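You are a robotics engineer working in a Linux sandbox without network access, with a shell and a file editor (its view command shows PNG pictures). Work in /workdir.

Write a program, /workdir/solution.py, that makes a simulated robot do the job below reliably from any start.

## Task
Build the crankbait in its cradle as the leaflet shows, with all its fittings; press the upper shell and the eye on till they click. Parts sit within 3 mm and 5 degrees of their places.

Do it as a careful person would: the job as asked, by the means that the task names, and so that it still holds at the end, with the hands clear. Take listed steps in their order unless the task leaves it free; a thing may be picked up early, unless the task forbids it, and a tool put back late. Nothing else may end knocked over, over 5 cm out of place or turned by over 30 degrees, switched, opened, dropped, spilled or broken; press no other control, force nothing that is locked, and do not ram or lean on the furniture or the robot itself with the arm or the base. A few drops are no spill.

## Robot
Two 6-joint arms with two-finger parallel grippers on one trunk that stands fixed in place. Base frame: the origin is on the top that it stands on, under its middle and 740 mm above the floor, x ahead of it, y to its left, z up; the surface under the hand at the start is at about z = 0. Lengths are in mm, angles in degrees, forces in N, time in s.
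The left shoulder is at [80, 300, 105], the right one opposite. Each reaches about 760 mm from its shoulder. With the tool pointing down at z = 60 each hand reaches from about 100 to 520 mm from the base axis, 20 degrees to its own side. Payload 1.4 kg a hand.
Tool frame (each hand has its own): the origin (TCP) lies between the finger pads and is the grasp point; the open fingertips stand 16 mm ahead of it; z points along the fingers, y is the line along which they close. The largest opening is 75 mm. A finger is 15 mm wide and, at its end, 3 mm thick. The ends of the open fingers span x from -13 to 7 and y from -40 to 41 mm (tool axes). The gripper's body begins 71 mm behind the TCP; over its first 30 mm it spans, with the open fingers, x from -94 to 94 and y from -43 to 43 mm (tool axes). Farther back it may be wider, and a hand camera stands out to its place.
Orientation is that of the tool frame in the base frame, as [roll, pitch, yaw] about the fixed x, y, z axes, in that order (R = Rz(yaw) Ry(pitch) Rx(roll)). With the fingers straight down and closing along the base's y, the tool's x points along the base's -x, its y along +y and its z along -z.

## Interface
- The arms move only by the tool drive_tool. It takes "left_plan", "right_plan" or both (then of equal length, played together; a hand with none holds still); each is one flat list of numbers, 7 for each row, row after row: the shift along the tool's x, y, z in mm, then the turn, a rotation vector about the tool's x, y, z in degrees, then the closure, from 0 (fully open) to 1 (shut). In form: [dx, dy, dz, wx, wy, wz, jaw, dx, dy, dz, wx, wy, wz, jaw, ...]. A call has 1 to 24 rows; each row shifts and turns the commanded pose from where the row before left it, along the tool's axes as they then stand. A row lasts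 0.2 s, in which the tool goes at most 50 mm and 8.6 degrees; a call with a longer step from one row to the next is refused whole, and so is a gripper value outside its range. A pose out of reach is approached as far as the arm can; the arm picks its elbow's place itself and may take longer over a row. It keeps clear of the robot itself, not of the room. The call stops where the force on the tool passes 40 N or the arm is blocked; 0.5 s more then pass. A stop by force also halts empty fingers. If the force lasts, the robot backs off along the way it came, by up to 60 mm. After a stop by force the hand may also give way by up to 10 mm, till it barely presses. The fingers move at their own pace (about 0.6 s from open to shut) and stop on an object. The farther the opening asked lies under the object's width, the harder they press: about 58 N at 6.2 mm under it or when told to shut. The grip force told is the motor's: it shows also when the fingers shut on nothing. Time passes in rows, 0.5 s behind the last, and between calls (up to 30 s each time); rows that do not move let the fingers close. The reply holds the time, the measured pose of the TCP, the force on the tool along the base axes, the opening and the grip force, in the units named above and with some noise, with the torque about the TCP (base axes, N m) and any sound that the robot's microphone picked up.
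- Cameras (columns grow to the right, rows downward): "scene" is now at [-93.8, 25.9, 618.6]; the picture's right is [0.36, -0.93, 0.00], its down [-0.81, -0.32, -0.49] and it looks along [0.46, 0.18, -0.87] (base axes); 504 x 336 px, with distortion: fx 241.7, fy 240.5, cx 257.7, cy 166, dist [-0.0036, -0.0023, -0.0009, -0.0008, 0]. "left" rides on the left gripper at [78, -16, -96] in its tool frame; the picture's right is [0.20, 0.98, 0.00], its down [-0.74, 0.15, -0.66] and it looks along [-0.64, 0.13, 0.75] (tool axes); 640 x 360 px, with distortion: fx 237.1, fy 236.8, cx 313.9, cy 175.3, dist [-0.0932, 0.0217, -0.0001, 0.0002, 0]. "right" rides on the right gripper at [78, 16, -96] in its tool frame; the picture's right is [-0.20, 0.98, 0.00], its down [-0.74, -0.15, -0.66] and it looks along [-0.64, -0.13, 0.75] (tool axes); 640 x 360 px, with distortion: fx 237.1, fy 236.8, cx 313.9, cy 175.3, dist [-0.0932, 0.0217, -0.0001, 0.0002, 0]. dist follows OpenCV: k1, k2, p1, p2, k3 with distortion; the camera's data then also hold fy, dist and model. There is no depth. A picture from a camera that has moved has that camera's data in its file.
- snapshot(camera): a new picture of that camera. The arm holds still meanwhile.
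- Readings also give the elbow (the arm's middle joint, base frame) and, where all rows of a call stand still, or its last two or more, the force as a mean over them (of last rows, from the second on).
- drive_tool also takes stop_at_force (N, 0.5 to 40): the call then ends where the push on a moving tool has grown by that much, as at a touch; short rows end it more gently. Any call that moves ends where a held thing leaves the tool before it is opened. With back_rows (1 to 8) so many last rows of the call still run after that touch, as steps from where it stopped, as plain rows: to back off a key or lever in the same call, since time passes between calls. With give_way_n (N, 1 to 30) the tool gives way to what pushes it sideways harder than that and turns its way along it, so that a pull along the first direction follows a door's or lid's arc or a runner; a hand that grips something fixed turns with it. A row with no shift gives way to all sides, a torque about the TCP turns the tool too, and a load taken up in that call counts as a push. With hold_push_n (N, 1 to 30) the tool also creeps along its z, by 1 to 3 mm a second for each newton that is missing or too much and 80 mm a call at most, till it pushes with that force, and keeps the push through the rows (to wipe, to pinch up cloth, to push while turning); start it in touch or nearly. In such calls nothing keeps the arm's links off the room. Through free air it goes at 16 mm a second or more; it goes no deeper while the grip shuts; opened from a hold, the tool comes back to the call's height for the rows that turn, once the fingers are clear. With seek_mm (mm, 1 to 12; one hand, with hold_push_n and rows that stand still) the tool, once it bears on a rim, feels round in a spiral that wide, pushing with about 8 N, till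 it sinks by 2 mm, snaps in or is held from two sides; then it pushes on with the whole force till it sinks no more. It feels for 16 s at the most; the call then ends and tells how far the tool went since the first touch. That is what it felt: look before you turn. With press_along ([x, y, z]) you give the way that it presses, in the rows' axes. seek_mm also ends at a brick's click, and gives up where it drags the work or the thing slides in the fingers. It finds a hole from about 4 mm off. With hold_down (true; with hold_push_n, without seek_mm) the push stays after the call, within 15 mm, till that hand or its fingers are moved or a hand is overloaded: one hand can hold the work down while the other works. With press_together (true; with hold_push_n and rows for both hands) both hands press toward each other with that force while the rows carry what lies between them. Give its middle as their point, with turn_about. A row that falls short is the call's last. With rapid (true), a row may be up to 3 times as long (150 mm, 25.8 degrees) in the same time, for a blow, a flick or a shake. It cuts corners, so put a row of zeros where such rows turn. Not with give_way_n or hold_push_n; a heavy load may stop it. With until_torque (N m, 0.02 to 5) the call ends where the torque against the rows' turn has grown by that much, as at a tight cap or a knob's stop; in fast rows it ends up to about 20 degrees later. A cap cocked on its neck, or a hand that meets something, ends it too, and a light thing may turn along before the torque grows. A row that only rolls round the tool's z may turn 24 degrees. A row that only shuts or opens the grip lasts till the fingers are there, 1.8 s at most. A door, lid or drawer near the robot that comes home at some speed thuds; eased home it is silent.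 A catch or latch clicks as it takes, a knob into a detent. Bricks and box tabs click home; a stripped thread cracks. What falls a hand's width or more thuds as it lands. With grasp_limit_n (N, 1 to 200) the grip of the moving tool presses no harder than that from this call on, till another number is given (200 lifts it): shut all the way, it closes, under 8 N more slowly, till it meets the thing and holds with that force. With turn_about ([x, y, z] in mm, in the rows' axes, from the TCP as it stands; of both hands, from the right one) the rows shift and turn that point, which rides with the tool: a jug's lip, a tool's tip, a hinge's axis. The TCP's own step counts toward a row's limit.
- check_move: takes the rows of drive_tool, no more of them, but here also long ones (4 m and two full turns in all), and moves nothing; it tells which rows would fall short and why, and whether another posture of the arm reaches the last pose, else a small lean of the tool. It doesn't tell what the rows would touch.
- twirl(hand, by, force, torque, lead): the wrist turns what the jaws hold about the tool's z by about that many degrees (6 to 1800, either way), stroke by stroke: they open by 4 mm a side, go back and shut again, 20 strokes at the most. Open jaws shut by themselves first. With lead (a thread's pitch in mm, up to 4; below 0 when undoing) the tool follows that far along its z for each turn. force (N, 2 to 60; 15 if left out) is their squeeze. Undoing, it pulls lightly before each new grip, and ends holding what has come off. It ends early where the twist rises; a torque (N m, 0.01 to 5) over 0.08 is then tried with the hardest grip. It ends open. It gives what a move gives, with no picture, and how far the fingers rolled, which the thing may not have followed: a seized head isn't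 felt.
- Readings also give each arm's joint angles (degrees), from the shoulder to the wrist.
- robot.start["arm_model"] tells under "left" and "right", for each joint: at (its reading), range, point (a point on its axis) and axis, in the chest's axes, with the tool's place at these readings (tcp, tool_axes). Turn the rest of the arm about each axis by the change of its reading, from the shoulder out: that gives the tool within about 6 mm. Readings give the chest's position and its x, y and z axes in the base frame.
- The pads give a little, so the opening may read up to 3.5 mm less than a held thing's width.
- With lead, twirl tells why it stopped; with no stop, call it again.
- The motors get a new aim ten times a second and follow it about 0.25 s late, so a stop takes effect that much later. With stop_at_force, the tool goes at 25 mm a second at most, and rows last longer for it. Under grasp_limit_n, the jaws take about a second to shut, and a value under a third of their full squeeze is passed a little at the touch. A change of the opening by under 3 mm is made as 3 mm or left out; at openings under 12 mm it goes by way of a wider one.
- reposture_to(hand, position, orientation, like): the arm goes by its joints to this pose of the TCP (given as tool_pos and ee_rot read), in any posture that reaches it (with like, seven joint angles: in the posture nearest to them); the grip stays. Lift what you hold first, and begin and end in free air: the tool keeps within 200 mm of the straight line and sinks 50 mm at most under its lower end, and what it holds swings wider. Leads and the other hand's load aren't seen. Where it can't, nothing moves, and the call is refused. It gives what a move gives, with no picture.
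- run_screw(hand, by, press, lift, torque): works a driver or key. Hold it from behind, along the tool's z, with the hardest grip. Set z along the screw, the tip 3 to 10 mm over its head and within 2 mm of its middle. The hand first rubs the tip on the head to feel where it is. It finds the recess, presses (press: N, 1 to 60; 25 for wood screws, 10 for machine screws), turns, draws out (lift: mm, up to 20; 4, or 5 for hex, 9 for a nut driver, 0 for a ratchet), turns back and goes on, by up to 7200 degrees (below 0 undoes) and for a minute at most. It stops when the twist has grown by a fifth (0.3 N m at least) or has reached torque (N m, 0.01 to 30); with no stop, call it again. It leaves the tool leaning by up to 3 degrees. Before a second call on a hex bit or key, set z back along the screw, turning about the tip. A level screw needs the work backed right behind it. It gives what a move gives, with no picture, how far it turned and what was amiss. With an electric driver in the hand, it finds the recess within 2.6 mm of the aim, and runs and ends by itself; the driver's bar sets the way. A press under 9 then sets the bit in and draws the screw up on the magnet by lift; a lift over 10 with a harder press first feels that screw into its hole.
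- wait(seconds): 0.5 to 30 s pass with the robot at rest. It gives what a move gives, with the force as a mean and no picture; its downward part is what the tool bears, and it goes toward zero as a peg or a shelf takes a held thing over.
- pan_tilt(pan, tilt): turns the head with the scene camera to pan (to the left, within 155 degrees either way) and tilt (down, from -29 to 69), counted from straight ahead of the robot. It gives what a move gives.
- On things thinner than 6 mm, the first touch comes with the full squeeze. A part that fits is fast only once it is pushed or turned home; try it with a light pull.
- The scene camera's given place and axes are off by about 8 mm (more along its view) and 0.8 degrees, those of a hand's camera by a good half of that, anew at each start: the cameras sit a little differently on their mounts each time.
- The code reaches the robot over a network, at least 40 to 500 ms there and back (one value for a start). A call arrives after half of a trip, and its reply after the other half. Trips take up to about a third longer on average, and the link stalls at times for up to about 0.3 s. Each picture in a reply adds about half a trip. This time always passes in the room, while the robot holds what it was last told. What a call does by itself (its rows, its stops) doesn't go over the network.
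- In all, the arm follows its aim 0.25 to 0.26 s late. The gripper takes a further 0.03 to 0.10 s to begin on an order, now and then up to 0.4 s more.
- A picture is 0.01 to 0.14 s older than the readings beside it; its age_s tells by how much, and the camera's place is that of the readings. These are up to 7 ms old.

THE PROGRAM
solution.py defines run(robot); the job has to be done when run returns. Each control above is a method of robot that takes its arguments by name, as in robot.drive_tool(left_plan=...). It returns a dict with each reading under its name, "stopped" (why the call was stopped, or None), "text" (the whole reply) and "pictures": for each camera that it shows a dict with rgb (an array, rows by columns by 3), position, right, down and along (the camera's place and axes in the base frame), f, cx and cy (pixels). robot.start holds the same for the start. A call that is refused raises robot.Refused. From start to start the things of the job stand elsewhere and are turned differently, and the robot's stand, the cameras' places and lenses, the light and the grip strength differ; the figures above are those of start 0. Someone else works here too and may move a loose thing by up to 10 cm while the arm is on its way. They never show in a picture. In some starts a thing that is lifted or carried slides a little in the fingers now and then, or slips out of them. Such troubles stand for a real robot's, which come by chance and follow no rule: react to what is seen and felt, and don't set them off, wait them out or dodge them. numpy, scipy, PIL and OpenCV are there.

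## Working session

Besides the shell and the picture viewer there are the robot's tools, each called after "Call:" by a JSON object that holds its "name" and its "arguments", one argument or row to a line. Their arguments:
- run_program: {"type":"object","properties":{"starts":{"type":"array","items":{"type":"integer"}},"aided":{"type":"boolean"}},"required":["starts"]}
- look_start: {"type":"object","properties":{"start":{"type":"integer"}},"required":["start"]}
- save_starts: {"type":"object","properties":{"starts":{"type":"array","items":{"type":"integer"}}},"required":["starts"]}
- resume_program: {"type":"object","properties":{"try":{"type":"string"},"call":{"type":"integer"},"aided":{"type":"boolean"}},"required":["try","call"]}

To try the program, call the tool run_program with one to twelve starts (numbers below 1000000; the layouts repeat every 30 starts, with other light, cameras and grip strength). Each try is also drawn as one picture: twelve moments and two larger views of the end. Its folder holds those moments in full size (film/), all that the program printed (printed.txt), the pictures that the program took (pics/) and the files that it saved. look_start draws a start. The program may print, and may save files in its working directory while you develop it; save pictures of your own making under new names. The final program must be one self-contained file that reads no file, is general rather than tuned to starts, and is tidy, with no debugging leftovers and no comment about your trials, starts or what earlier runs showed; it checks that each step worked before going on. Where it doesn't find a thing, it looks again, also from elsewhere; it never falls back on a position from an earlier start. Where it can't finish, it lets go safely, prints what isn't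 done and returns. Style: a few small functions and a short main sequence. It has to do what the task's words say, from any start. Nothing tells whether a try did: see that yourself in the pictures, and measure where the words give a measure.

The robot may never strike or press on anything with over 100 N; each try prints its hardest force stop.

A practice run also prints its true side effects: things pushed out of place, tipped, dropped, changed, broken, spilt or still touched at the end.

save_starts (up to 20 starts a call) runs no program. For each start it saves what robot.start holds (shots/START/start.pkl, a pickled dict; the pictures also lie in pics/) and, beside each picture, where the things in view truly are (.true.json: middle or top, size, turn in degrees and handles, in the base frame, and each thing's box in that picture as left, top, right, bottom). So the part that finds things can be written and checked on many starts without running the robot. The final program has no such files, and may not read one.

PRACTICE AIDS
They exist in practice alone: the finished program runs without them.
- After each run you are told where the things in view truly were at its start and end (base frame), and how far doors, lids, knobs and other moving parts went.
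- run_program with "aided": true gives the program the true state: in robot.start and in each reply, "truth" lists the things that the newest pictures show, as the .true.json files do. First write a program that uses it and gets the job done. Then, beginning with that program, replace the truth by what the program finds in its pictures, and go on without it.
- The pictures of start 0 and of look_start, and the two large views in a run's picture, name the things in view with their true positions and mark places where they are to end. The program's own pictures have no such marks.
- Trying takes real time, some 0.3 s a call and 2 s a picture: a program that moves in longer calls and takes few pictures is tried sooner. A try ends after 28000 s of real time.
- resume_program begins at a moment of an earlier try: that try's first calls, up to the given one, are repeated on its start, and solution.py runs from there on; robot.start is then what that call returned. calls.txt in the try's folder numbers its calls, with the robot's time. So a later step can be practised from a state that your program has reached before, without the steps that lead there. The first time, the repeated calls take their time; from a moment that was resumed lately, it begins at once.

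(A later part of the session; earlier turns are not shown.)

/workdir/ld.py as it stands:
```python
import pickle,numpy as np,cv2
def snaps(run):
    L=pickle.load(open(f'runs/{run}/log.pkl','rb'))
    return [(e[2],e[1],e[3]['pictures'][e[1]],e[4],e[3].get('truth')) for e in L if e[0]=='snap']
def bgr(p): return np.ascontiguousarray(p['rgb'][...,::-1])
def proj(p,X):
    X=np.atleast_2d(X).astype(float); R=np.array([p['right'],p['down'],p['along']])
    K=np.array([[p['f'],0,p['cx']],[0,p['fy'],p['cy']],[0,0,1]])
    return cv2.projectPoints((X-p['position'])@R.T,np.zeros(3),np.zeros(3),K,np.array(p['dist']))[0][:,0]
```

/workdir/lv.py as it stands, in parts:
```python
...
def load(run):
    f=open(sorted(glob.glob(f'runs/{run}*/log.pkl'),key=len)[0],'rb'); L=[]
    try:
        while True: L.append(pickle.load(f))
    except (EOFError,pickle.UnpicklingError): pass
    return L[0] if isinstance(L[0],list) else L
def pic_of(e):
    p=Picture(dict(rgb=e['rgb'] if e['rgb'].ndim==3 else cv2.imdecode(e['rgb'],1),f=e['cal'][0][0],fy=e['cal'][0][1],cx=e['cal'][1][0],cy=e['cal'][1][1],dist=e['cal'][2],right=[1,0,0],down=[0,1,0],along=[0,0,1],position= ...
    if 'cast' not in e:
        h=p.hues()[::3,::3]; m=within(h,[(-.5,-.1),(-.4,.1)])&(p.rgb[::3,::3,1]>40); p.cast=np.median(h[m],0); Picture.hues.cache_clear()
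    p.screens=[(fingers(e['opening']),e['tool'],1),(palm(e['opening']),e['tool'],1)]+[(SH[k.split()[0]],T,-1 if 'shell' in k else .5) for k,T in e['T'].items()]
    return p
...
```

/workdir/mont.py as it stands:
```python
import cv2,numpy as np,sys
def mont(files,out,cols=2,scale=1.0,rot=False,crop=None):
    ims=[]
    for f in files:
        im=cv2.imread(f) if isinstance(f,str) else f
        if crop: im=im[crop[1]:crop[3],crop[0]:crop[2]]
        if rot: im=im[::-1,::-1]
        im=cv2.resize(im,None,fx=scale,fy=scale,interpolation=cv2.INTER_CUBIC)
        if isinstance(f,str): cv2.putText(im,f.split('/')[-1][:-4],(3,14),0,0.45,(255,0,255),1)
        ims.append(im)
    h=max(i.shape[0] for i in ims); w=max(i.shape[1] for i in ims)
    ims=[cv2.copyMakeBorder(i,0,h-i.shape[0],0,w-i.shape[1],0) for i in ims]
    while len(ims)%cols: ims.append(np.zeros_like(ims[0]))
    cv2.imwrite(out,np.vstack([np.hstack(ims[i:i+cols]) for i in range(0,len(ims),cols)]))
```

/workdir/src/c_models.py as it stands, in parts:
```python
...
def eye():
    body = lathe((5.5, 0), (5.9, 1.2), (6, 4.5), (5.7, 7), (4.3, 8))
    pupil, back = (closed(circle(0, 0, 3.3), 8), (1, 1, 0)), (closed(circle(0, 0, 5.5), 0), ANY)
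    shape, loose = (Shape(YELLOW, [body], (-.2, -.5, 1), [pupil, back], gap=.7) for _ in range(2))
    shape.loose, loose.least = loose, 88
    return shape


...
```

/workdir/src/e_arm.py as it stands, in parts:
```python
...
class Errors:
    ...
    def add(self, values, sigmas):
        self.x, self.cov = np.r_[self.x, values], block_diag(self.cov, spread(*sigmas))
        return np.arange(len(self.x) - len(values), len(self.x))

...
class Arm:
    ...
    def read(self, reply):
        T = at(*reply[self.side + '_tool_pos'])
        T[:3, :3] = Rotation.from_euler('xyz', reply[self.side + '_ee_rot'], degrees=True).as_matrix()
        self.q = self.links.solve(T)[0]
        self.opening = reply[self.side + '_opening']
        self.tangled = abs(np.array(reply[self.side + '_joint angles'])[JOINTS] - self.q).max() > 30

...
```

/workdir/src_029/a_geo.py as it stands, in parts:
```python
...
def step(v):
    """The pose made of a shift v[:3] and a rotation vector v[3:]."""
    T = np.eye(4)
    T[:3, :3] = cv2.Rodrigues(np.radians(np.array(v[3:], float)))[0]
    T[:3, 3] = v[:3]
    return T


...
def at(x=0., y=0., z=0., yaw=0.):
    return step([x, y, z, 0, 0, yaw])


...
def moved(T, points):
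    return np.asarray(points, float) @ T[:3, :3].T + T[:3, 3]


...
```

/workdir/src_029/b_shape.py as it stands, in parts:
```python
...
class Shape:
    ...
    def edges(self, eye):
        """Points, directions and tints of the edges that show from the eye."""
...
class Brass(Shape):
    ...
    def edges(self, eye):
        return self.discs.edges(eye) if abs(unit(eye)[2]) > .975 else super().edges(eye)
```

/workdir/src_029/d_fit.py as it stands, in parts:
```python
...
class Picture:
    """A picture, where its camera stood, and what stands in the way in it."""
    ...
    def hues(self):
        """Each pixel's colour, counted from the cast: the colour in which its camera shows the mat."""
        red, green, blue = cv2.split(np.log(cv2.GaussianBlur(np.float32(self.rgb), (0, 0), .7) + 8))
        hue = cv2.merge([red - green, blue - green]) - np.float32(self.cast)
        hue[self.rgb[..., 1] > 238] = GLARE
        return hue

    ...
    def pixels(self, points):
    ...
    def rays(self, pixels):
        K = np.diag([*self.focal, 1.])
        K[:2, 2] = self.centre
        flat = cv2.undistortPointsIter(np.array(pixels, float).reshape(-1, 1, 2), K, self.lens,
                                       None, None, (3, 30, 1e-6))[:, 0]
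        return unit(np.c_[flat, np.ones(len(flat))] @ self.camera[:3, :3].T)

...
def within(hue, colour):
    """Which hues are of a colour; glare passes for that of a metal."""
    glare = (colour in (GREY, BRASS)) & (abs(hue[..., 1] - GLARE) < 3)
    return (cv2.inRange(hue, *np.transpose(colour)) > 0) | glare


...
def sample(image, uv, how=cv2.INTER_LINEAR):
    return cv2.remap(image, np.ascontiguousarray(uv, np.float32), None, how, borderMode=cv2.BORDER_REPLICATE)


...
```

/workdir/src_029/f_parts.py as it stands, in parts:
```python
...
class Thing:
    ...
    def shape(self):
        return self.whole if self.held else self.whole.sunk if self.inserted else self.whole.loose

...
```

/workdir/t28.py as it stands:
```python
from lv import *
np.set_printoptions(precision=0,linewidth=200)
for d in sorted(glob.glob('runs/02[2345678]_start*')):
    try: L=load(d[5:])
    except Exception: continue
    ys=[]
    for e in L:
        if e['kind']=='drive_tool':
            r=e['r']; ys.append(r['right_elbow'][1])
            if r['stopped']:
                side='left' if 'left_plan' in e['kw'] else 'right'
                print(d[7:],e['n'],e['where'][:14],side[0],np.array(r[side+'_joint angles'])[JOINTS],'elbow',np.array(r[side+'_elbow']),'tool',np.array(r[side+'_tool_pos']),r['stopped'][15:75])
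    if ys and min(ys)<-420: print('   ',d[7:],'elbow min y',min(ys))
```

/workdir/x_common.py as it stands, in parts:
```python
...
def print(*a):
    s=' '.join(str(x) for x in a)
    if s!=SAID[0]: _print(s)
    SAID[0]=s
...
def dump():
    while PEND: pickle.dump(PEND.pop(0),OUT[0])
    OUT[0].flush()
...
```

```bash
cd /workdir && cat > t36.py <<'EOF'
from lv import *
np.set_printoptions(precision=1,suppress=True,linewidth=220)
L=load(sys.argv[1]); a,b=int(sys.argv[2]),int(sys.argv[3])
for e in L:
    if a<=e['n']<=b and e['kind'] in('drive_tool','reposture_to'):
        r=e['r']; side='left' if 'left_plan' in e['kw'] or e['kw'].get('hand')=='left' else 'right'
        T=at(*r[side+'_tool_pos']); T[:3,:3]=Rotation.from_euler('xyz',r[side+'_ee_rot'],degrees=True).as_matrix()
        print(e['n'],side,r[side+'_joint angles'],'elbow',r[side+'_elbow'],'tcp',T[:3,3],'z',T[:3,2],'cam',moved(T,[78,16,-96]),'motor',moved(T,[-44,0,-150]),'wrist',moved(T,[-44,0,-250]))
        if r['stopped']: print(r['text'][:700])
    if a<=e['n']<=b and e['kind']=='look': print({k:v[:3,3].round() for k,v in e['T'].items() if k in('board','cradle')})
EOF
python t36.py 029_start172 171 180; python t28.py 2>&1 | tail -30 | cut -c1-220; ls runs/029_start172*/ runs/029_start172*/film | head -30
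```

```text
171 right [25.9, 14.3, 0.0, 87.7, 75.5, 117.9, -92.5] elbow [137.3, -262.9, 360.9] tcp [ 424.1 -253.   168.6] z [ 0.2 -0.4 -0.9] cam [ 418.7 -282.8  289.6] motor [ 370.3 -157.8  280.3] wrist [ 346.4 -117.4  368.6]
{'cradle': array([326., 156.,   0.]), 'board': array([293., -54.,   0.])}
173 right [0.4, -12.7, 0.0, 120.9, 75.3, 106.9, -70.0] elbow [22.1, -300.0, 362.7] tcp [ 245.6 -386.6  123.1] z [-0.1 -0.3 -1. ] cam [ 211.  -423.8  237. ] motor [ 268.2 -303.2  253.4] wrist [ 273.9 -274.1  348.9]
clock: 426.6
left_tool_pos: [306.1, 389.4, 541.5]
left_ee_rot: [-149.1, 89.1, -129.1]
left_contact_force: [0.5, 0.0, 0.2]
left_moment: [0.02, -0.01, 0.0]
left_opening: 65.2
left_grasp_force: 0.0
left_joint angles: [-20.3, -19.6, 0.0, 54.5, 55.9, 89.6, 0.5]
left_elbow: [-3.9, 276.0, 353.9]
right_tool_pos: [245.6, -386.6, 123.1]
right_ee_rot: [-177.5, -17.1, -109.5]
right_contact_force: [0.1, 0.0, 0.2]
right_moment: [-0.04, -0.02, 0.04]
right_opening: 24.6
right_grasp_force: 0.0
right_joint angles: [0.4, -12.7, 0.0, 120.9, 75.3, 106.9, -70.0]
right_elbow: [22.1, -300.0, 362.7]
right joints allow a turn about the tool's z of: [210.0, -40.0]
chest position: [-0.0, 0.1, 104.9]
chest axes: [[1.0, 
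174 right [0.5, -12.7, 0.0, 120.9, 75.2, 106.9, -70.0] elbow [22.1, -300.0, 362.7] tcp [ 246.1 -386.3  123. ] z [-0.1 -0.3 -1. ] cam [ 211.4 -423.7  236.8] motor [ 268.2 -303.   253.4] wrist [ 273.6 -274.   349. ]
175 right [66.3, -2.2, 0.0, 112.2, 76.4, 96.1, -51.6] elbow [64.1, -290.9, 368.9] tcp [ 191.  -131.3  110.3] z [ 0.1 -0.1 -1. ] cam [ 208.3 -193.   217.3] motor [162.4 -71.5 251.9] wrist [157.1 -57.2 350.7]
{'cradle': array([326., 156.,   0.]), 'board': array([293., -54.,   0.])}
177 right [34.8, -16.6, 0.0, 123.3, 76.6, 96.4, -68.1] elbow [15.0, -331.0, 358.0] tcp [ 230.7 -253.7  111.3] z [ 0.  -0.1 -1. ] cam [ 231.1 -320.7  216.5] motor [ 218.3 -192.5  254.6] wrist [ 216.7 -180.   353.8]
{'cradle': array([326., 156.,   0.]), 'board': array([293., -54.,   0.])}
179 right [9.1, -16.9, 0.0, 117.7, 79.0, 104.1, -94.0] elbow [4.1, -309.0, 357.8] tcp [ 269.3 -350.9  145.8] z [ 0.  -0.2 -1. ] cam [ 267.  -405.1  258.1] motor [ 253.3 -273.3  280.5] wrist [ 249.  -249.3  377.5]
{'cradle': array([326., 156.,   0.]), 'board': array([293., -54.,   0.])}
4_start30 151 swing<travel r [-21.  27.  73.  88.  88.  12.] elbow [ 191. -350.  340.] tool [ 361. -401.  125.] 5 (right hand): the arm was blocked (forearm on something ou
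4_start30 549 swing<travel r [-40. -23. 102.  67.  68.  82.] elbow [  -3. -247.  348.] tool [ 327. -388.  278.] 19 (right hand): the arm was blocked (forearm on something o
4_start30 751 swing<travel r [  -7.   12.   88.   73.  119. -106.] elbow [ 135. -309.  363.] tool [ 408. -459.  182.] 5 (right hand): the force on the tool passed its limit at 49
4_start37 248 bear<hook_in r [ 63.  44.  62.  59.  74. -22.] elbow [ 150. -119.  296.] tool [248. 140.  44.] 7 (right hand): the held thing left the tool; the commanded 
4_start41 275 move<rise r [ 54.  -2. 120.  47. 118.  61.] elbow [  67. -290.  369.] tool [267. -83.  70.] 5 (right hand): the held thing left the tool; the commanded 
4_start41 350 move<descend l [58. 51. 53. 79. 88. 45.] elbow [179. 110. 272.] tool [260. -88.  35.] 3 (left hand): the force on the tool passed its limit at 40 
5_start40 60 swing<travel r [  3. -24. 130.  78. 105. -74.] elbow [ -26. -305.  347.] tool [ 199. -377.  113.] 9 (right hand): the force on the tool passed its limit at 40
5_start40 68 swing<travel r [   5.  -31.  130.   79.  101. -105.] elbow [ -56. -310.  331.] tool [ 218. -360.  123.] 11 (right hand): the force on the tool passed its limit at 4
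5_start47 169 swing<travel l [-74.  26.  96.  55.  79.  86.] elbow [ 96. 430. 343.] tool [236. 654.  37.] 4 (left hand): the force on the tool passed its limit at 40 
5_start47 172 swing<travel l [-72.  25.  96.  54.  84.  87.] elbow [ 99. 424. 345.] tool [237. 654.  40.] 4 (left hand): the force on the tool passed its limit at 40 
5_start47 175 swing<travel l [-70.  24.  94.  55.  88.  87.] elbow [104. 421. 346.] tool [239. 655.  42.] 4 (left hand): the force on the tool passed its limit at 40 
5_start47 178 swing<travel l [-68.  25.  93.  57.  92.  88.] elbow [108. 422. 345.] tool [240. 654.  43.] 4 (left hand): the force on the tool passed its limit at 40 
5_start47 181 swing<travel l [-67.  25.  92.  57.  95.  87.] elbow [111. 419. 345.] tool [242. 655.  45.] 4 (left hand): the arm was blocked (hand on something outsid
5_start47 184 swing<travel l [-66.  25.  92.  58.  98.  87.] elbow [113. 418. 345.] tool [242. 654.  46.] 4 (left hand): the force on the tool passed its limit at 40 
5_start47 187 swing<travel l [-64.  25.  90.  59. 100.  87.] elbow [118. 419. 344.] tool [252. 658.  52.] 4 (left hand): the arm was blocked; the commanded pose is no
5_start47 518 swing<travel l [-74.  26.  94.  56.  79.  86.] elbow [ 97. 431. 342.] tool [239. 653.  40.] 4 (left hand): the force on the tool passed its limit at 40 
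5_start47 521 swing<travel l [-72.  25.  94.  56.  83.  86.] elbow [101. 426. 344.] tool [240. 653.  41.] 4 (left hand): the force on the tool passed its limit at 41 
5_start47 524 swing<travel l [-70.  25.  94.  56.  87.  86.] elbow [104. 422. 345.] tool [242. 653.  43.] 4 (left hand): the arm was blocked (hand on something outsid
5_start47 527 swing<travel l [-68.  25.  93.  57.  91.  86.] elbow [108. 421. 345.] tool [243. 653.  44.] 4 (left hand): the force on the tool passed its limit at 40 
5_start47 530 swing<travel l [-66.  24.  93.  57.  97.  86.] elbow [113. 415. 347.] tool [246. 652.  47.] 4 (left hand): the arm was blocked (hand on something outsid
5_start47 533 swing<travel l [-64.  23.  93.  57. 100.  86.] elbow [115. 412. 347.] tool [247. 651.  48.] 4 (left hand): the force on the tool passed its limit at 40 
5_start47 536 swing<travel l [-61.   4.  88.  63.  99.  86.] elbow [ 80. 335. 368.] tool [265. 631. 197.] 4 (left hand): the held thing left the tool; the commanded p
5_start47 552 swing<travel l [ -42.   14.  120.   30.  122. -109.] elbow [122. 357. 361.] tool [253. 642.  54.] 3 (left hand): the force on the tool passed its limit at 43 
5_start47 555 swing<travel l [ -46.   12.  118.   32.  113. -112.] elbow [113. 354. 363.] tool [251. 645.  55.] 3 (left hand): the force on the tool passed its limit at 53 
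5_start47 558 swing<travel l [ -48.   11.  116.   34.  108. -113.] elbow [107. 352. 364.] tool [255. 648.  60.] 3 (left hand): the force on the tool passed its limit at 47 
5_start49 663 move<rise r [ 47.   6. 118.  38.  75. -35.] elbow [  93. -264.  367.] tool [266. -51.  38.] 3 (right hand): the held thing left the tool; the commanded 
6_start73 274 swing<travel r [ 55.  25. 108.  49.  45.  83.] elbow [ 135. -191.  344.] tool [131.  64.  59.] 12 (right hand): the held thing left the tool; the commanded
7_start105 84 move<rise l [-76.  -9. 131.  66.  71.  10.] elbow [ 55. 280. 366.] tool [154. 427.  66.] 7 (left hand): the held thing left the tool; the commanded p
8_start130 60 swing<travel r [ 42. -29. 125.  77.  76.  76.] elbow [ -21. -372.  336.] tool [ 124. -136.  144.] 24 (right hand): the arm was blocked (forearm on something o
8_start130 131 swing<travel r [ 49. -28. 131.  67.  79.  -8.] elbow [  -7. -377.  339.] tool [ 137. -170.   99.] 17 (right hand): the arm was blocked (forearm on something o
runs/029_start172/:
calls.txt
film
film.png
log.pkl
pics
printed.txt
solution.py

runs/029_start172/film:
00_0s.png
01_49s.png
02_77s.png
03_122s.png
04_209s.png
05_295s.png
06_374s.png
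07_535s.png
08_739s.png
09_966s.png
10_1072s.png
11_1213s.png
```

```bash
cd /workdir && python lv.py 029_start172 172 180 fn >/dev/null; python - <<'EOF'
import cv2,numpy as np
a=cv2.imread('v/a.png'); b=cv2.imread('runs/029_start172/film/06_374s.png'); c=cv2.imread('runs/029_start172/film/00_0s.png')
print(a.shape,b.shape)
w=a.shape[1]//2
b,c=(cv2.resize(x,(w,int(x.shape[0]*w/x.shape[1]))) for x in (b,c))
cv2.imwrite('v/b.png',np.vstack([a,np.hstack([b,c])]))
EOF
```

```text
(720, 1280, 3) (400, 640, 3)
```

View /workdir/v/b.png

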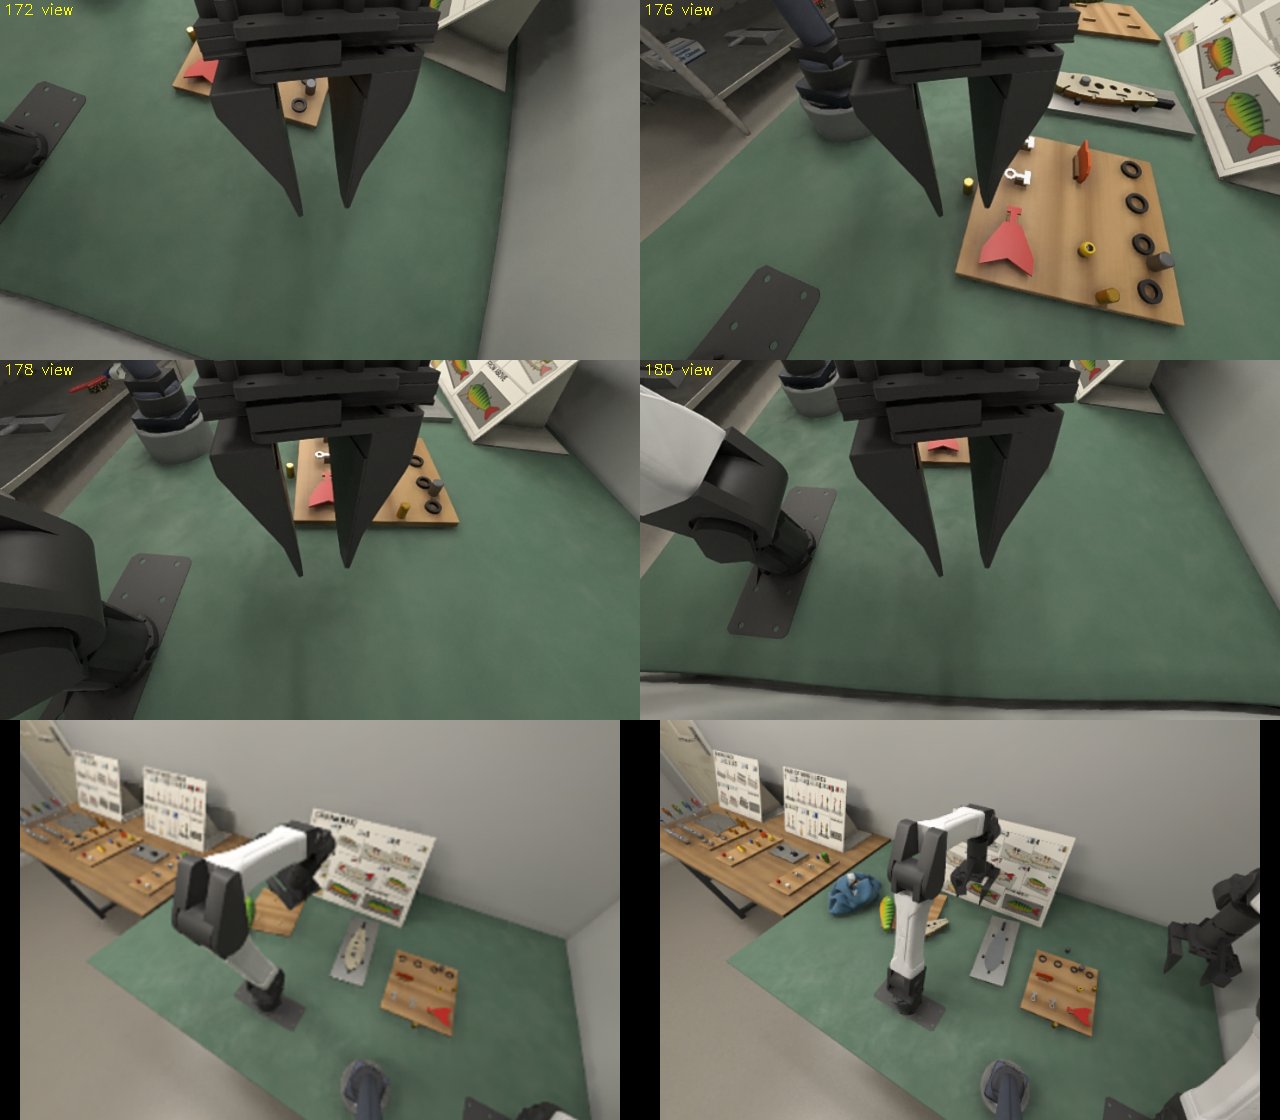

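```bash
cd /workdir && cat > t37.py <<'EOF'
from lv import *
np.set_printoptions(precision=0,suppress=True,linewidth=220)
def told(r,side):
    T=at(*r[side+'_tool_pos']); T[:3,:3]=Rotation.from_euler('xyz',r[side+'_ee_rot'],degrees=True).as_matrix(); return T
out=[]
for d in sorted(glob.glob('runs/02[56789]_start*')):
    try: L=load(d[5:])
    except Exception: continue
    last=L[0]['start']; by=None; first=True
    for e in L[1:]:
        if e['kind']=='look' and 'board' in e['T']: by=e['T']['board'][1,3]
        if e['kind'] in('drive_tool','reposture_to'):
            if 'right_plan' in e['kw']:
                T=told(last,'right'); ys=[]
                for row in np.array(e['kw']['right_plan']).reshape(-1,7):
                    T=T@step(row[:6]); ys.append(np.r_[moved(T,[64,0,-131]),moved(T,[-28,0,-37]),T[:3,0]])
                ys=np.array(ys); k=ys[:,1].argmin()
                if ys[k,1]<-425 and ys[k,2]<420: out.append((d[5:],e['n'],by,ys[k],k,len(ys),bool(e['r']['stopped'])))
            last=e['r']
pickle.dump(out,open('near.pkl','wb'))
for o in sorted(out,key=lambda o:(int(o[0][9:])%30,o[3][1])):
    if o[3][1]<-432 or o[6]: print(int(o[0][9:])%30,o[0],o[1],'board',o[2] and int(o[2]),'cam',o[3][:3],'grip',o[3][3:6],'x',np.array2string(o[3][6:],precision=1),o[4],o[5],'STOP' if o[6] else '')
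EOF
python t37.py | head -70
```

```text
1 028_start121 69 board -289 cam [ 161. -545.  303.] grip [  99. -534.  188.] x [ 0.9 -0.2  0.3] 8 13 
1 028_start121 71 board -289 cam [ 138. -539.  296.] grip [  76. -520.  182.] x [ 0.9 -0.3  0.3] 2 24 
1 025_start31 79 board -290 cam [ 296. -435.  334.] grip [ 292. -404.  207.] x [ 0.1 -0.9  0.5] 1 8 
1 025_start31 77 board None cam [ 227. -433.  308.] grip [ 226. -400.  180.] x [ 0.  -0.9  0.5] 5 6 
3 028_start123 154 board -239 cam [ 257. -491.  312.] grip [ 306. -458.  194.] x [-0.6 -0.7  0.3] 14 23 
3 028_start123 219 board -239 cam [ 458. -462.  183.] grip [ 454. -367.   92.] x [ 0. -1. -0.] 3 13 
3 028_start123 221 board -239 cam [ 458. -462.  177.] grip [ 454. -366.   87.] x [-0. -1. -0.] 2 12 
3 028_start123 227 board -239 cam [ 465. -458.  199.] grip [ 459. -361.  110.] x [ 0.  -1.  -0.1] 4 7 
3 028_start123 224 board -239 cam [ 466. -458.  145.] grip [ 455. -360.   58.] x [ 0.  -1.  -0.1] 0 3 
3 028_start123 225 board -239 cam [ 466. -457.  152.] grip [ 458. -360.   64.] x [ 0.  -1.  -0.1] 0 1 
3 028_start123 223 board -239 cam [ 465. -457.  153.] grip [ 456. -359.   65.] x [ 0.  -1.  -0.1] 5 6 
3 028_start123 217 board -240 cam [ 453. -457.  185.] grip [ 451. -359.   96.] x [-0.1 -1.  -0.1] 22 24 
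3 028_start123 151 board -239 cam [ 263. -451.  321.] grip [ 213. -463.  200.] x [0.9 0.3 0.4] 7 12 
3 028_start123 229 board -239 cam [ 457. -449.  218.] grip [ 459. -353.  129.] x [-0. -1. -0.] 0 14 
3 028_start123 157 board -239 cam [ 336. -445.  401.] grip [ 427. -406.  314.] x [-0.5 -0.8  0.1] 7 22 
3 028_start123 174 board -239 cam [ 161. -442.  275.] grip [ 239. -436.  170.] x [-1.  -0.2  0.1] 12 24 
6 025_start36 236 board -392 cam [ 176. -614.  301.] grip [ 120. -603.  182.] x [ 0.9 -0.1  0.3] 6 13 
6 025_start36 238 board -392 cam [ 151. -612.  318.] grip [ 101. -597.  197.] x [ 0.9 -0.2  0.4] 4 16 
6 025_start36 240 board -392 cam [ 164. -600.  338.] grip [ 130. -590.  211.] x [ 0.9 -0.2  0.5] 9 13 
6 026_start66 69 board -394 cam [ 126. -593.  318.] grip [ 153. -552.  196.] x [-0.6 -0.7  0.4] 4 6 
6 025_start36 242 board -392 cam [ 133. -589.  325.] grip [ 101. -574.  198.] x [ 0.8 -0.3  0.5] 1 20 
6 026_start66 71 board -394 cam [ 123. -586.  317.] grip [ 150. -547.  194.] x [-0.6 -0.7  0.4] 0 10 
6 025_start36 489 board -391 cam [ 134. -564.  325.] grip [ 155. -536.  198.] x [-0.6 -0.7  0.5] 16 18 
6 025_start36 246 board -392 cam [ 359. -559.  318.] grip [ 368. -525.  191.] x [-0.3 -0.8  0.5] 14 15 
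6 025_start36 491 board -391 cam [ 136. -559.  323.] grip [ 156. -531.  196.] x [-0.6 -0.7  0.5] 0 12 
6 025_start36 248 board -392 cam [ 346. -550.  336.] grip [ 371. -519.  210.] x [-0.4 -0.8  0.5] 0 20 
6 026_start66 67 board None cam [ 295. -549.  317.] grip [ 309. -499.  196.] x [-0.3 -0.9  0.4] 5 6 
6 029_start156 71 board -396 cam [ 151. -548.  314.] grip [ 171. -519.  187.] x [-0.6 -0.7  0.5] 4 6 
6 026_start66 73 board -394 cam [ 413. -544.  258.] grip [ 410. -508.  132.] x [-0.  -0.9  0.5] 3 4 
6 029_start156 73 board -396 cam [ 144. -539.  315.] grip [ 163. -508.  188.] x [-0.6 -0.7  0.5] 0 9 
6 025_start36 234 board -392 cam [ 398. -530.  281.] grip [ 353. -546.  159.] x [0.8 0.4 0.4] 15 16 
6 025_start36 499 board -391 cam [ 359. -516.  190.] grip [ 463. -548.  115.] x [-0.9  0.3 -0.2] 0 1 
6 025_start36 497 board -391 cam [ 361. -515.  189.] grip [ 466. -546.  115.] x [-0.9  0.3 -0.2] 16 17 
6 026_start66 75 board -394 cam [ 412. -515.  259.] grip [ 425. -476.  134.] x [-0.1 -0.9  0.4] 0 20 
6 025_start36 406 board -391 cam [ 352. -513.  204.] grip [ 386. -401.  145.] x [-0.3 -0.9 -0.3] 0 1 
6 025_start36 404 board -391 cam [ 356. -513.  198.] grip [ 388. -399.  140.] x [-0.3 -0.9 -0.3] 7 8 
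6 025_start36 407 board -391 cam [ 337. -510.  203.] grip [ 383. -402.  143.] x [-0.4 -0.9 -0.3] 0 24 
6 025_start36 77 board -395 cam [ 270. -506.  315.] grip [ 274. -471.  188.] x [-0.1 -0.9  0.5] 3 7 
6 025_start36 500 board -391 cam [ 363. -503.  189.] grip [ 462. -543.  113.] x [-0.9  0.4 -0.2] 0 15 
6 029_start156 69 board None cam [ 316. -496.  315.] grip [ 325. -461.  188.] x [-0.3 -0.8  0.5] 4 5 
6 026_start66 114 board -394 cam [ 353. -495.  191.] grip [ 446. -552.  118.] x [-0.8  0.5 -0.2] 14 15 
6 026_start66 116 board -394 cam [ 353. -492.  193.] grip [ 444. -550.  117.] x [-0.8  0.5 -0.2] 0 1 
6 029_start156 193 board -396 cam [ 358. -488.  198.] grip [ 450. -544.  123.] x [-0.8  0.5 -0.2] 0 1 
6 029_start156 191 board -396 cam [ 360. -487.  197.] grip [ 452. -544.  123.] x [-0.8  0.5 -0.2] 14 15 
6 025_start36 481 board -391 cam [ 342. -486.  324.] grip [ 343. -449.  197.] x [-0.  -0.9  0.5] 4 5 
6 025_start36 535 board -391 cam [ 392. -484.  223.] grip [ 439. -408.  126.] x [-0.6 -0.8  0. ] 0 1 
6 025_start36 75 board None cam [ 165. -482.  320.] grip [ 173. -444.  194.] x [-0.2 -0.9  0.5] 6 8 
6 029_start156 189 board -396 cam [ 475. -482.  238.] grip [ 428. -523.  122.] x [0.7 0.7 0.3] 12 13 
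6 025_start36 533 board -391 cam [ 395. -482.  223.] grip [ 440. -407.  125.] x [-0.5 -0.8  0.1] 22 23 
6 026_start66 223 board -394 cam [ 333. -482.  211.] grip [ 363. -376.  138.] x [-0.3 -0.9 -0.2] 0 1 
6 026_start66 117 board -394 cam [ 360. -481.  191.] grip [ 446. -546.  115.] x [-0.8  0.6 -0.2] 0 15 
6 025_start36 536 board -391 cam [ 377. -479.  221.] grip [ 433. -409.  125.] x [-0.7 -0.8  0. ] 0 20 
6 026_start66 221 board -394 cam [ 332. -477.  212.] grip [ 362. -373.  138.] x [-0.3 -0.9 -0.2] 22 23 
6 029_start156 194 board -396 cam [ 365. -476.  198.] grip [ 450. -539.  120.] x [-0.8  0.6 -0.2] 0 13 
6 025_start36 79 board -394 cam [ 357. -474.  270.] grip [ 368. -434.  145.] x [-0.1 -0.9  0.4] 0 19 
6 026_start66 224 board -394 cam [ 335. -470.  209.] grip [ 362. -372.  126.] x [-0.3 -0.9 -0.1] 0 3 
6 025_start36 495 board -391 cam [ 490. -469.  235.] grip [ 442. -509.  119.] x [0.7 0.6 0.3] 16 17 
6 026_start66 119 board -394 cam [ 496. -467.  192.] grip [ 452. -504.   74.] x [0.7 0.6 0.3] 3 13 
6 026_start66 112 board -394 cam [ 474. -464.  235.] grip [ 426. -506.  121.] x [0.7 0.7 0.3] 14 15 
6 026_start66 122 board -394 cam [ 497. -462.  174.] grip [ 455. -496.   54.] x [0.7 0.6 0.3] 0 1 
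6 026_start66 121 board -394 cam [ 498. -461.  170.] grip [ 454. -496.   50.] x [0.7 0.6 0.3] 7 8 
6 026_start66 124 board -394 cam [ 495. -461.  214.] grip [ 454. -496.   94.] x [0.7 0.6 0.3] 6 7 
6 025_start36 502 board -391 cam [ 495. -461.  198.] grip [ 461. -508.   81.] x [0.5 0.8 0.3] 3 13 
6 026_start66 188 board -394 cam [ 137. -460.  194.] grip [ 239. -405.  132.] x [-0.9 -0.4 -0.3] 0 1 
6 025_start36 505 board -391 cam [ 497. -459.  175.] grip [ 463. -502.   55.] x [0.5 0.8 0.3] 0 1 
6 025_start36 504 board -391 cam [ 499. -458.  170.] grip [ 465. -501.   50.] x [0.5 0.8 0.3] 7 8 
6 025_start36 507 board -391 cam [ 497. -457.  215.] grip [ 462. -499.   96.] x [0.5 0.8 0.3] 6 7 
6 026_start66 186 board -395 cam [ 138. -457.  194.] grip [ 240. -401.  132.] x [-0.8 -0.4 -0.3] 18 19 
6 026_start66 189 board -394 cam [ 144. -452.  197.] grip [ 243. -404.  125.] x [-0.9 -0.4 -0.2] 0 5 
6 025_start36 483 board -391 cam [ 357. -452.  320.] grip [ 351. -414.  194.] x [ 0.1 -0.9  0.5] 0 15 Traceback (most recent call last):
  File "/workdir/t37.py", line 22, in <module>
    if o[3][1]<-432 or o[6]: print(int(o[0][9:])%30,o[0],o[1],'board',o[2] and int(o[2]),'cam',o[3][:3],'grip',o[3][3:6],'x',np.array2string(o[3][6:],precision=1),o[4],o[5],'STOP' if o[6] else '')
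                             ~~~~~^^^^^^^^^^^^^^^^^^^^^^^^^^^^^^^^^^^^^^^^^^^^^^^^^^^^^^^^^^^^^^^^^^^^^^^^^^^^^^^^^^^^^^^^^^^^^^^^^^^^^^^^^^^^^^^^^^^^^^^^^^^^^^^^^^^^^^^^^^^^^^^^^^^^^^^^^^^^^^^^^^
BrokenPipeError: [Errno 32] Broken pipe
```

```bash
cd /workdir && python - <<'EOF'
import pickle,numpy as np
np.set_printoptions(precision=0,suppress=True,linewidth=220)
out=pickle.load(open('near.pkl','rb'))
seen=set()
for o in sorted(out,key=lambda o:(int(o[0][9:])%30,o[3][1])):
    lay=int(o[0][9:])%30
    if lay not in seen or o[6]: print(lay,o[0],o[1],'board',o[2] and int(o[2]),'cam',o[3][:3],'grip',o[3][3:6],'x',np.array2string(o[3][6:],precision=1),o[4],o[5],'STOP' if o[6] else '')
    seen.add(lay)
EOF
cat > t38.py <<'EOF'
from lv import *
np.set_printoptions(precision=0,suppress=True,linewidth=220)
L=load('029_start172')
def told(r,side):
    T=at(*r[side+'_tool_pos']); T[:3,:3]=Rotation.from_euler('xyz',r[side+'_ee_rot'],degrees=True).as_matrix(); return T
for e in L:
    if e['n']==171 and e['kind']=='drive_tool': T=told(e['r'],'right')
    if e['n']==173 and e['kind']=='drive_tool':
        for row in np.array(e['kw']['right_plan']).reshape(-1,7):
            T=T@step(row[:6]); print(T[:3,3],moved(T,[64,0,-131]),moved(T,[-28,0,-37]),moved(T,[-44,0,-200]))
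        print(e['r']['text'][700:])
for e in L:
    if e['n'] in(172,180) and e['kind']=='look':
        p=pic_of(e)
        for uv in ([(0,290),(100,315),(200,345),(490,300),(512,100)] if e['n']==172 else [(10,312),(200,325),(400,338),(620,345),(630,230),(540,60)]):
            r=p.rays([uv])[0]; print(e['n'],uv,p.eye-r*p.eye[2]/r[2])
EOF
python t38.py
```

```text
1 028_start121 69 board -289 cam [ 161. -545.  303.] grip [  99. -534.  188.] x [ 0.9 -0.2  0.3] 8 13 
3 028_start123 154 board -239 cam [ 257. -491.  312.] grip [ 306. -458.  194.] x [-0.6 -0.7  0.3] 14 23 
6 025_start36 236 board -392 cam [ 176. -614.  301.] grip [ 120. -603.  182.] x [ 0.9 -0.1  0.3] 6 13 
17 026_start77 71 board -435 cam [ 229. -634.  323.] grip [ 244. -606.  195.] x [-0.5 -0.7  0.5] 7 12 
18 029_start168 62 board None cam [ 312. -435.  317.] grip [ 374. -396.  207.] x [-0.6 -0.8  0.2] 17 24 
[ 404. -281.  165.] [ 400. -282.  311.] [ 388. -243.  186.] [ 352. -164.  325.]
[ 381. -307.  161.] [ 377. -312.  306.] [ 370. -267.  183.] [ 344. -190.  325.]
[ 356. -329.  155.] [ 352. -338.  301.] [ 350. -289.  179.] [ 333. -214.  323.]
[ 330. -347.  149.] [ 325. -361.  294.] [ 328. -308.  174.] [ 321. -236.  321.]
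[ 303. -363.  143.] [ 297. -380.  287.] [ 305. -324.  168.] [ 307. -255.  317.]
[ 275. -374.  135.] [ 267. -394.  279.] [ 282. -337.  162.] [ 292. -273.  312.]
[ 246. -382.  127.] [ 237. -405.  271.] [ 258. -347.  155.] [ 276. -289.  307.]
[ 219. -387.  118.] [ 207. -412.  261.] [ 234. -354.  147.] [ 259. -302.  300.]
[ 191. -388.  109.] [ 177. -415.  252.] [ 211. -358.  138.] [ 242. -313.  293.]
-0.0001, 0.0], [0.0001, 1.0, 0.0], [0.0, 0.0, 1.0]]
head pan, tilt: [28.6, 48.6]
stops so far: 1, the hardest at 40 N
stopped in row 9 (right hand): the force on the tool passed its limit at 40 N (the readings are from after the stop); the commanded pose is now the measured one
172 (0, 290) [988. 266.   0.]
172 (100, 315) [747. 214.   0.]
172 (200, 345) [533. 172.   0.]
172 (490, 300) [ 141. -118.    0.]
172 (512, 100) [ 247. -369.    0.]
180 (10, 312) [971. 134.   0.]
180 (200, 325) [499.  90.   0.]
180 (400, 338) [92. 73.  0.]
180 (620, 345) [-340.   55.    0.]
180 (630, 230) [-178. -219.    0.]
180 (540, 60) [  52. -423.    0.]
```

```bash
cd /workdir && sed -i 's/r=p.rays(\[uv\])\[0\]/r=p.rays([(639-uv[0],359-uv[1])])[0]/' t38.py && python t38.py | tail -11; ls shots | head -40 | tr '\n' ' '; python - <<'EOF'
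import json,glob
print(open(glob.glob('shots/22/pics/*scene.true.json')[0]).read()[:1500])
EOF
```

```text
172 (0, 290) [ 138. -441.    0.]
172 (100, 315) [ 246. -434.    0.]
172 (200, 345) [ 363. -428.    0.]
172 (490, 300) [ 702. -279.    0.]
172 (512, 100) [696.  51.   0.]
180 (10, 312) [ -29. -439.    0.]
180 (200, 325) [ 163. -437.    0.]
180 (400, 338) [ 361. -439.    0.]
180 (620, 345) [ 606. -444.    0.]
180 (630, 230) [ 699. -313.    0.]
180 (540, 60) [713.  47.   0.]
0 1 10 11 12 13 14 15 16 17 18 19 2 21 22 23 24 25 26 27 28 29 3 4 5 6 7 8 9 {"time_s": 0.0, "things": [{"name": "lure cradle", "centre": [334.0, 160.0, 11.0], "size": [250.0, 100.0, 21.0], "yaw": 9.0, "tilt": 0, "foot_top_z": [0.0, 21.0], "box": [274, 89, 333, 160]}, {"name": "lower lure shell", "centre": [279.0, 396.0, 22.0], "size": [160.0, 54.0, 19.0], "yaw": -36.0, "tilt": 0, "foot_top_z": [12.0, 31.0], "box": [234, 86, 259, 103]}, {"name": "ballast weight", "centre": [427.0, -41.0, 10.0], "size": [14.0, 14.0, 20.0], "yaw": -84.0, "tilt": 0, "foot_top_z": [0.0, 20.0], "box": [372, 130, 379, 136]}, {"name": "rattle capsule", "centre": [323.0, -133.0, 22.0], "size": [11.0, 11.0, 20.0], "yaw": 47.0, "tilt": 0, "foot_top_z": [12.0, 32.0], "box": [389, 170, 396, 176]}, {"name": "hook hanger", "centre": [224.0, 8.0, 23.0], "size": [16.0, 26.0, 2.0], "yaw": -86.0, "tilt": 0, "foot_top_z": [22.0, 25.0], "box": [328, 166, 336, 175]}, {"name": "ballast weight", "centre": [372.0, -89.0, 22.0], "size": [14.0, 14.0, 20.0], "yaw": 92.0, "tilt": 0, "foot_top_z": [12.0, 32.0], "box": [381, 149, 389, 156]}, {"name": "rattle capsule", "centre": [182.0, -63.0, 10.0], "size": [11.0, 11.0, 20.0], "yaw": 76.0, "tilt": 0, "foot_top_z": [0.0, 20.0], "box": [342, 196, 349, 201]}, {"name": "hook hanger", "centre": [227.0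, -42.0, 23.0], "size": [16.0, 26.0, 2.0], "yaw": -86.0, "tilt": 0, "foot_top_z": [22.0, 25.0], "box": [345, 175, 353, 185]}, {"name": "diving lip", "centre": [293.0, -2.0, 26.0], "size": [48.0, 3.0, 28.0], "yaw": -86.0, "tilt": 0, "foot_top_z": [12.0, 40.
```

```bash
cd /workdir && cat > t39.py <<'EOF'
from dev import *
import json
res=[]
for n in range(30):
    if n==20: continue
    s=pickle.load(open(f'shots/{n}/start.pkl','rb'))
    th=json.load(open(glob.glob(f'shots/{n}/pics/*scene.true.json')[0]))['things']
    lip=[t for t in th if t['name']=='diving lip']
    p=Picture(s['pictures']['right'])
    h=p.hues()[::3,::3]; m=within(h,[(-.5,-.1),(-.4,.1)])&(p.rgb[::3,::3,1]>40); p.cast=np.median(h[m],0); Picture.hues.cache_clear()
    ys=np.arange(-300,-1000,-2.); edges=[]
    for x in (380,420,460,500):
        P=np.c_[np.full(len(ys),x),ys,0*ys]; uv=p.pixels(P); ok=((uv>2)&(uv<p.size-3)).all(1)
        mat=within(sample(p.hues(),uv[None]),[(-.12,.11),(-.13,.1)])[0]&ok
        edges.append(int(ys[mat].min()) if mat.any() else 0)
    res.append((min(edges),n,edges,int(ys[ok].min()),lip and lip[0]['centre'][1],min(t['centre'][1] for t in th if t['centre'][2]<60 and abs(t['centre'][0]-300)<300)))
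for r in sorted(res,reverse=True): print(r[1:])
EOF
python t39.py
```

```text
(22, [-436, -436, -436, -438], -840, -2.0, -133.0)
(10, [-442, -442, -440, -438], -836, 11.0, -112.0)
(4, [-474, -474, -472, -472], -854, -60.0, -190.0)
(2, [-476, -474, -474, -472], -836, -79.0, -188.0)
(24, [-476, -476, -478, -478], -836, -39.0, -141.0)
(14, [-474, -476, -478, -480], -844, -38.0, -155.0)
(8, [-478, -480, -480, -482], -838, -32.0, -182.0)
(29, [-478, -480, -482, -484], -848, -47.0, -148.0)
(26, [-484, -482, -480, -478], -844, -35.0, -163.0)
(18, [-484, -482, -480, -478], -852, -29.0, -181.0)
(13, [-478, -478, -482, -484], -844, -41.0, -125.0)
(21, [-484, -484, -486, -486], -838, -30.0, -189.0)
(25, [-488, -486, -484, -482], -836, -39.0, -163.0)
(15, [-488, -482, -478, -472], -818, -81.0, -160.0)
(12, [-488, -488, -488, -488], -844, -1.0, -159.0)
(23, [-488, -490, -490, -492], -840, -51.0, -192.0)
(11, [-492, -492, -492, -492], -838, -62.0, -158.0)
(27, [-490, -492, -494, -498], -838, -38.0, -193.0)
(28, [-496, -496, -498, -500], -836, -83.0, -198.0)
(5, [-500, -498, -498, -494], -836, -63.0, -161.0)
(0, [-492, -494, -498, -502], -846, -48.0, -185.0)
(7, [-530, -532, -532, -532], -846, -115.0, -208.0)
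(16, [-534, -530, -526, -522], -850, -89.0, -243.0)
(19, [-532, -534, -534, -536], -844, -85.0, -235.0)
(9, [-592, -590, -588, -586], -848, -155.0, -287.0)
(3, [-668, -716, -704, -694], -828, -200.0, -390.0)
(1, [-670, -718, -716, -716], -838, -239.0, -420.0)
(17, [-688, -746, -778, -776], -860, -390.0, -490.0)
(6, [-674, -730, -778, -776], -844, -350.0, -468.0)
```

```bash
cd /workdir && cat > t40.py <<'EOF'
from lv import *
np.set_printoptions(precision=0,suppress=True,linewidth=220)
def told(r,side):
    T=at(*r[side+'_tool_pos']); T[:3,:3]=Rotation.from_euler('xyz',r[side+'_ee_rot'],degrees=True).as_matrix(); return T
out=[]
for d in sorted(glob.glob('runs/02*_start*')):
    if int(d.split('start')[1])%30 not in (10,22): continue
    try: L=load(d[5:])
    except Exception: continue
    last=L[0]['start']
    for e in L[1:]:
        if e['kind'] in('drive_tool','reposture_to'):
            if 'right_plan' in e['kw']:
                T=told(last,'right'); ys=[]
                for row in np.array(e['kw']['right_plan']).reshape(-1,7):
                    T=T@step(row[:6]); ys.append(np.r_[moved(T,[64,0,-131]),moved(T,[-28,0,-37]),T[:3,3]])
                ys=np.array(ys); k=ys[:,1].argmin()
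                out.append((d[5:],e['n'],ys[k],k,len(ys),bool(e['r']['stopped']),e['r']['right_contact_force'],e['r']['right_elbow']))
            last=e['r']
for o in sorted(out,key=lambda o:o[2][1])[:22]: print(*o)
EOF
python t40.py
```

```text
029_start172 173 [ 177. -415.  252.  211. -358.  138.  191. -388.  109.] 8 9 True [0.1, 0.0, 0.2] [22.1, -300.0, 362.7]
025_start40 70 [ 199. -414.  345.  279. -344.  268.  286. -375.  235.] 6 21 False [0.3, -0.2, -2.7] [-5.0, -275.9, 354.1]
025_start40 60 [ 184. -413.  256.  198. -351.  140.  188. -387.  112.] 8 9 True [-0.6, 1.2, 0.4] [-26.0, -304.9, 347.1]
025_start40 68 [ 210. -412.  249.  186. -340.  141.  193. -373.  109.] 10 11 True [-0.1, 2.2, 3.2] [-56.0, -310.0, 330.9]
025_start40 62 [ 234. -401.  268.  240. -339.  152.  235. -375.  124.] 0 5 False [-3.6, -0.4, -2.2] [110.9, -295.9, 367.1]
029_start172 59 [ 221. -397.  265.  235. -334.  151.  227. -370.  122.] 0 9 False [-5.0, -1.8, -1.5] [167.0, -274.0, 353.1]
029_start172 57 [ 187. -396.  252.  204. -334.  138.  194. -368.  109.] 10 11 False [-0.5, 1.0, 1.3] [-22.8, -304.9, 348.0]
029_start172 175 [ 245. -384.  266.  264. -324.  150.  257. -360.  122.] 0 10 False [-0.4, -2.2, -0.7] [64.1, -290.9, 368.9]
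029_start172 53 [ 244. -381.  412.  368. -338.  416.  384. -362.  379.] 7 23 False [0.3, -0.6, 0.5] [82.0, -289.1, 368.9]
029_start172 179 [ 276. -377.  293.  261. -312.  179.  270. -348.  150.] 3 4 False [-0.7, 0.5, -1.8] [4.1, -309.0, 357.8]
029_start172 171 [ 254. -377.  416.  382. -351.  427.  397. -374.  390.] 6 22 False [0.9, -0.2, 1.2] [137.3, -262.9, 360.9]
025_start40 56 [ 244. -377.  407.  369. -336.  406.  384. -362.  370.] 7 23 False [0.5, -1.0, 1.1] [70.0, -293.9, 369.0]
025_start40 64 [ 364. -365.  286.  345. -303.  172.  353. -338.  143.] 0 6 False [1.9, 0.7, 1.9] [-17.0, -358.1, 342.1]
029_start172 105 [ 248. -361.  444.  366. -348.  499.  392. -361.  463.] 3 24 False [-0.5, -1.3, 0.3] [174.1, -183.1, 327.1]
029_start172 181 [ 306. -357.  294.  285. -297.  179.  297. -332.  151.] 0 8 False [-2.7, -3.9, -2.2] [112.1, -252.1, 364.0]
029_start172 33 [ 237. -356.  459.  350. -353.  526.  378. -366.  492.] 23 24 False [0.5, 0.5, -0.3] [27.0, -297.2, 364.1]
029_start172 145 [ 231. -354.  456.  342. -349.  526.  372. -362.  493.] 0 4 False [1.1, 1.0, -4.6] [-6.9, -274.0, 351.9]
026_start52 33 [ 238. -353.  461.  351. -351.  528.  380. -364.  494.] 23 24 False [-0.7, 0.9, -3.3] [30.9, -297.1, 364.1]
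025_start40 36 [ 214. -352.  462.  323. -359.  536.  353. -372.  503.] 0 3 False [0.1, 0.8, -0.3] [-9.1, -277.0, 352.0]
028_start130 56 [ 211. -352.  423.  333. -348.  470.  356. -362.  432.] 3 22 False [0.5, -0.6, 1.6] [50.8, -307.8, 367.0]
026_start52 34 [ 222. -351.  463.  329. -360.  538.  360. -372.  505.] 0 3 False [0.7, 1.2, 2.1] [-5.0, -277.1, 354.0]
025_start40 467 [ 217. -351.  464.  325. -358.  538.  355. -369.  505.] 0 3 False [0.5, 1.6, -1.4] [-2.0, -277.7, 355.0]
```

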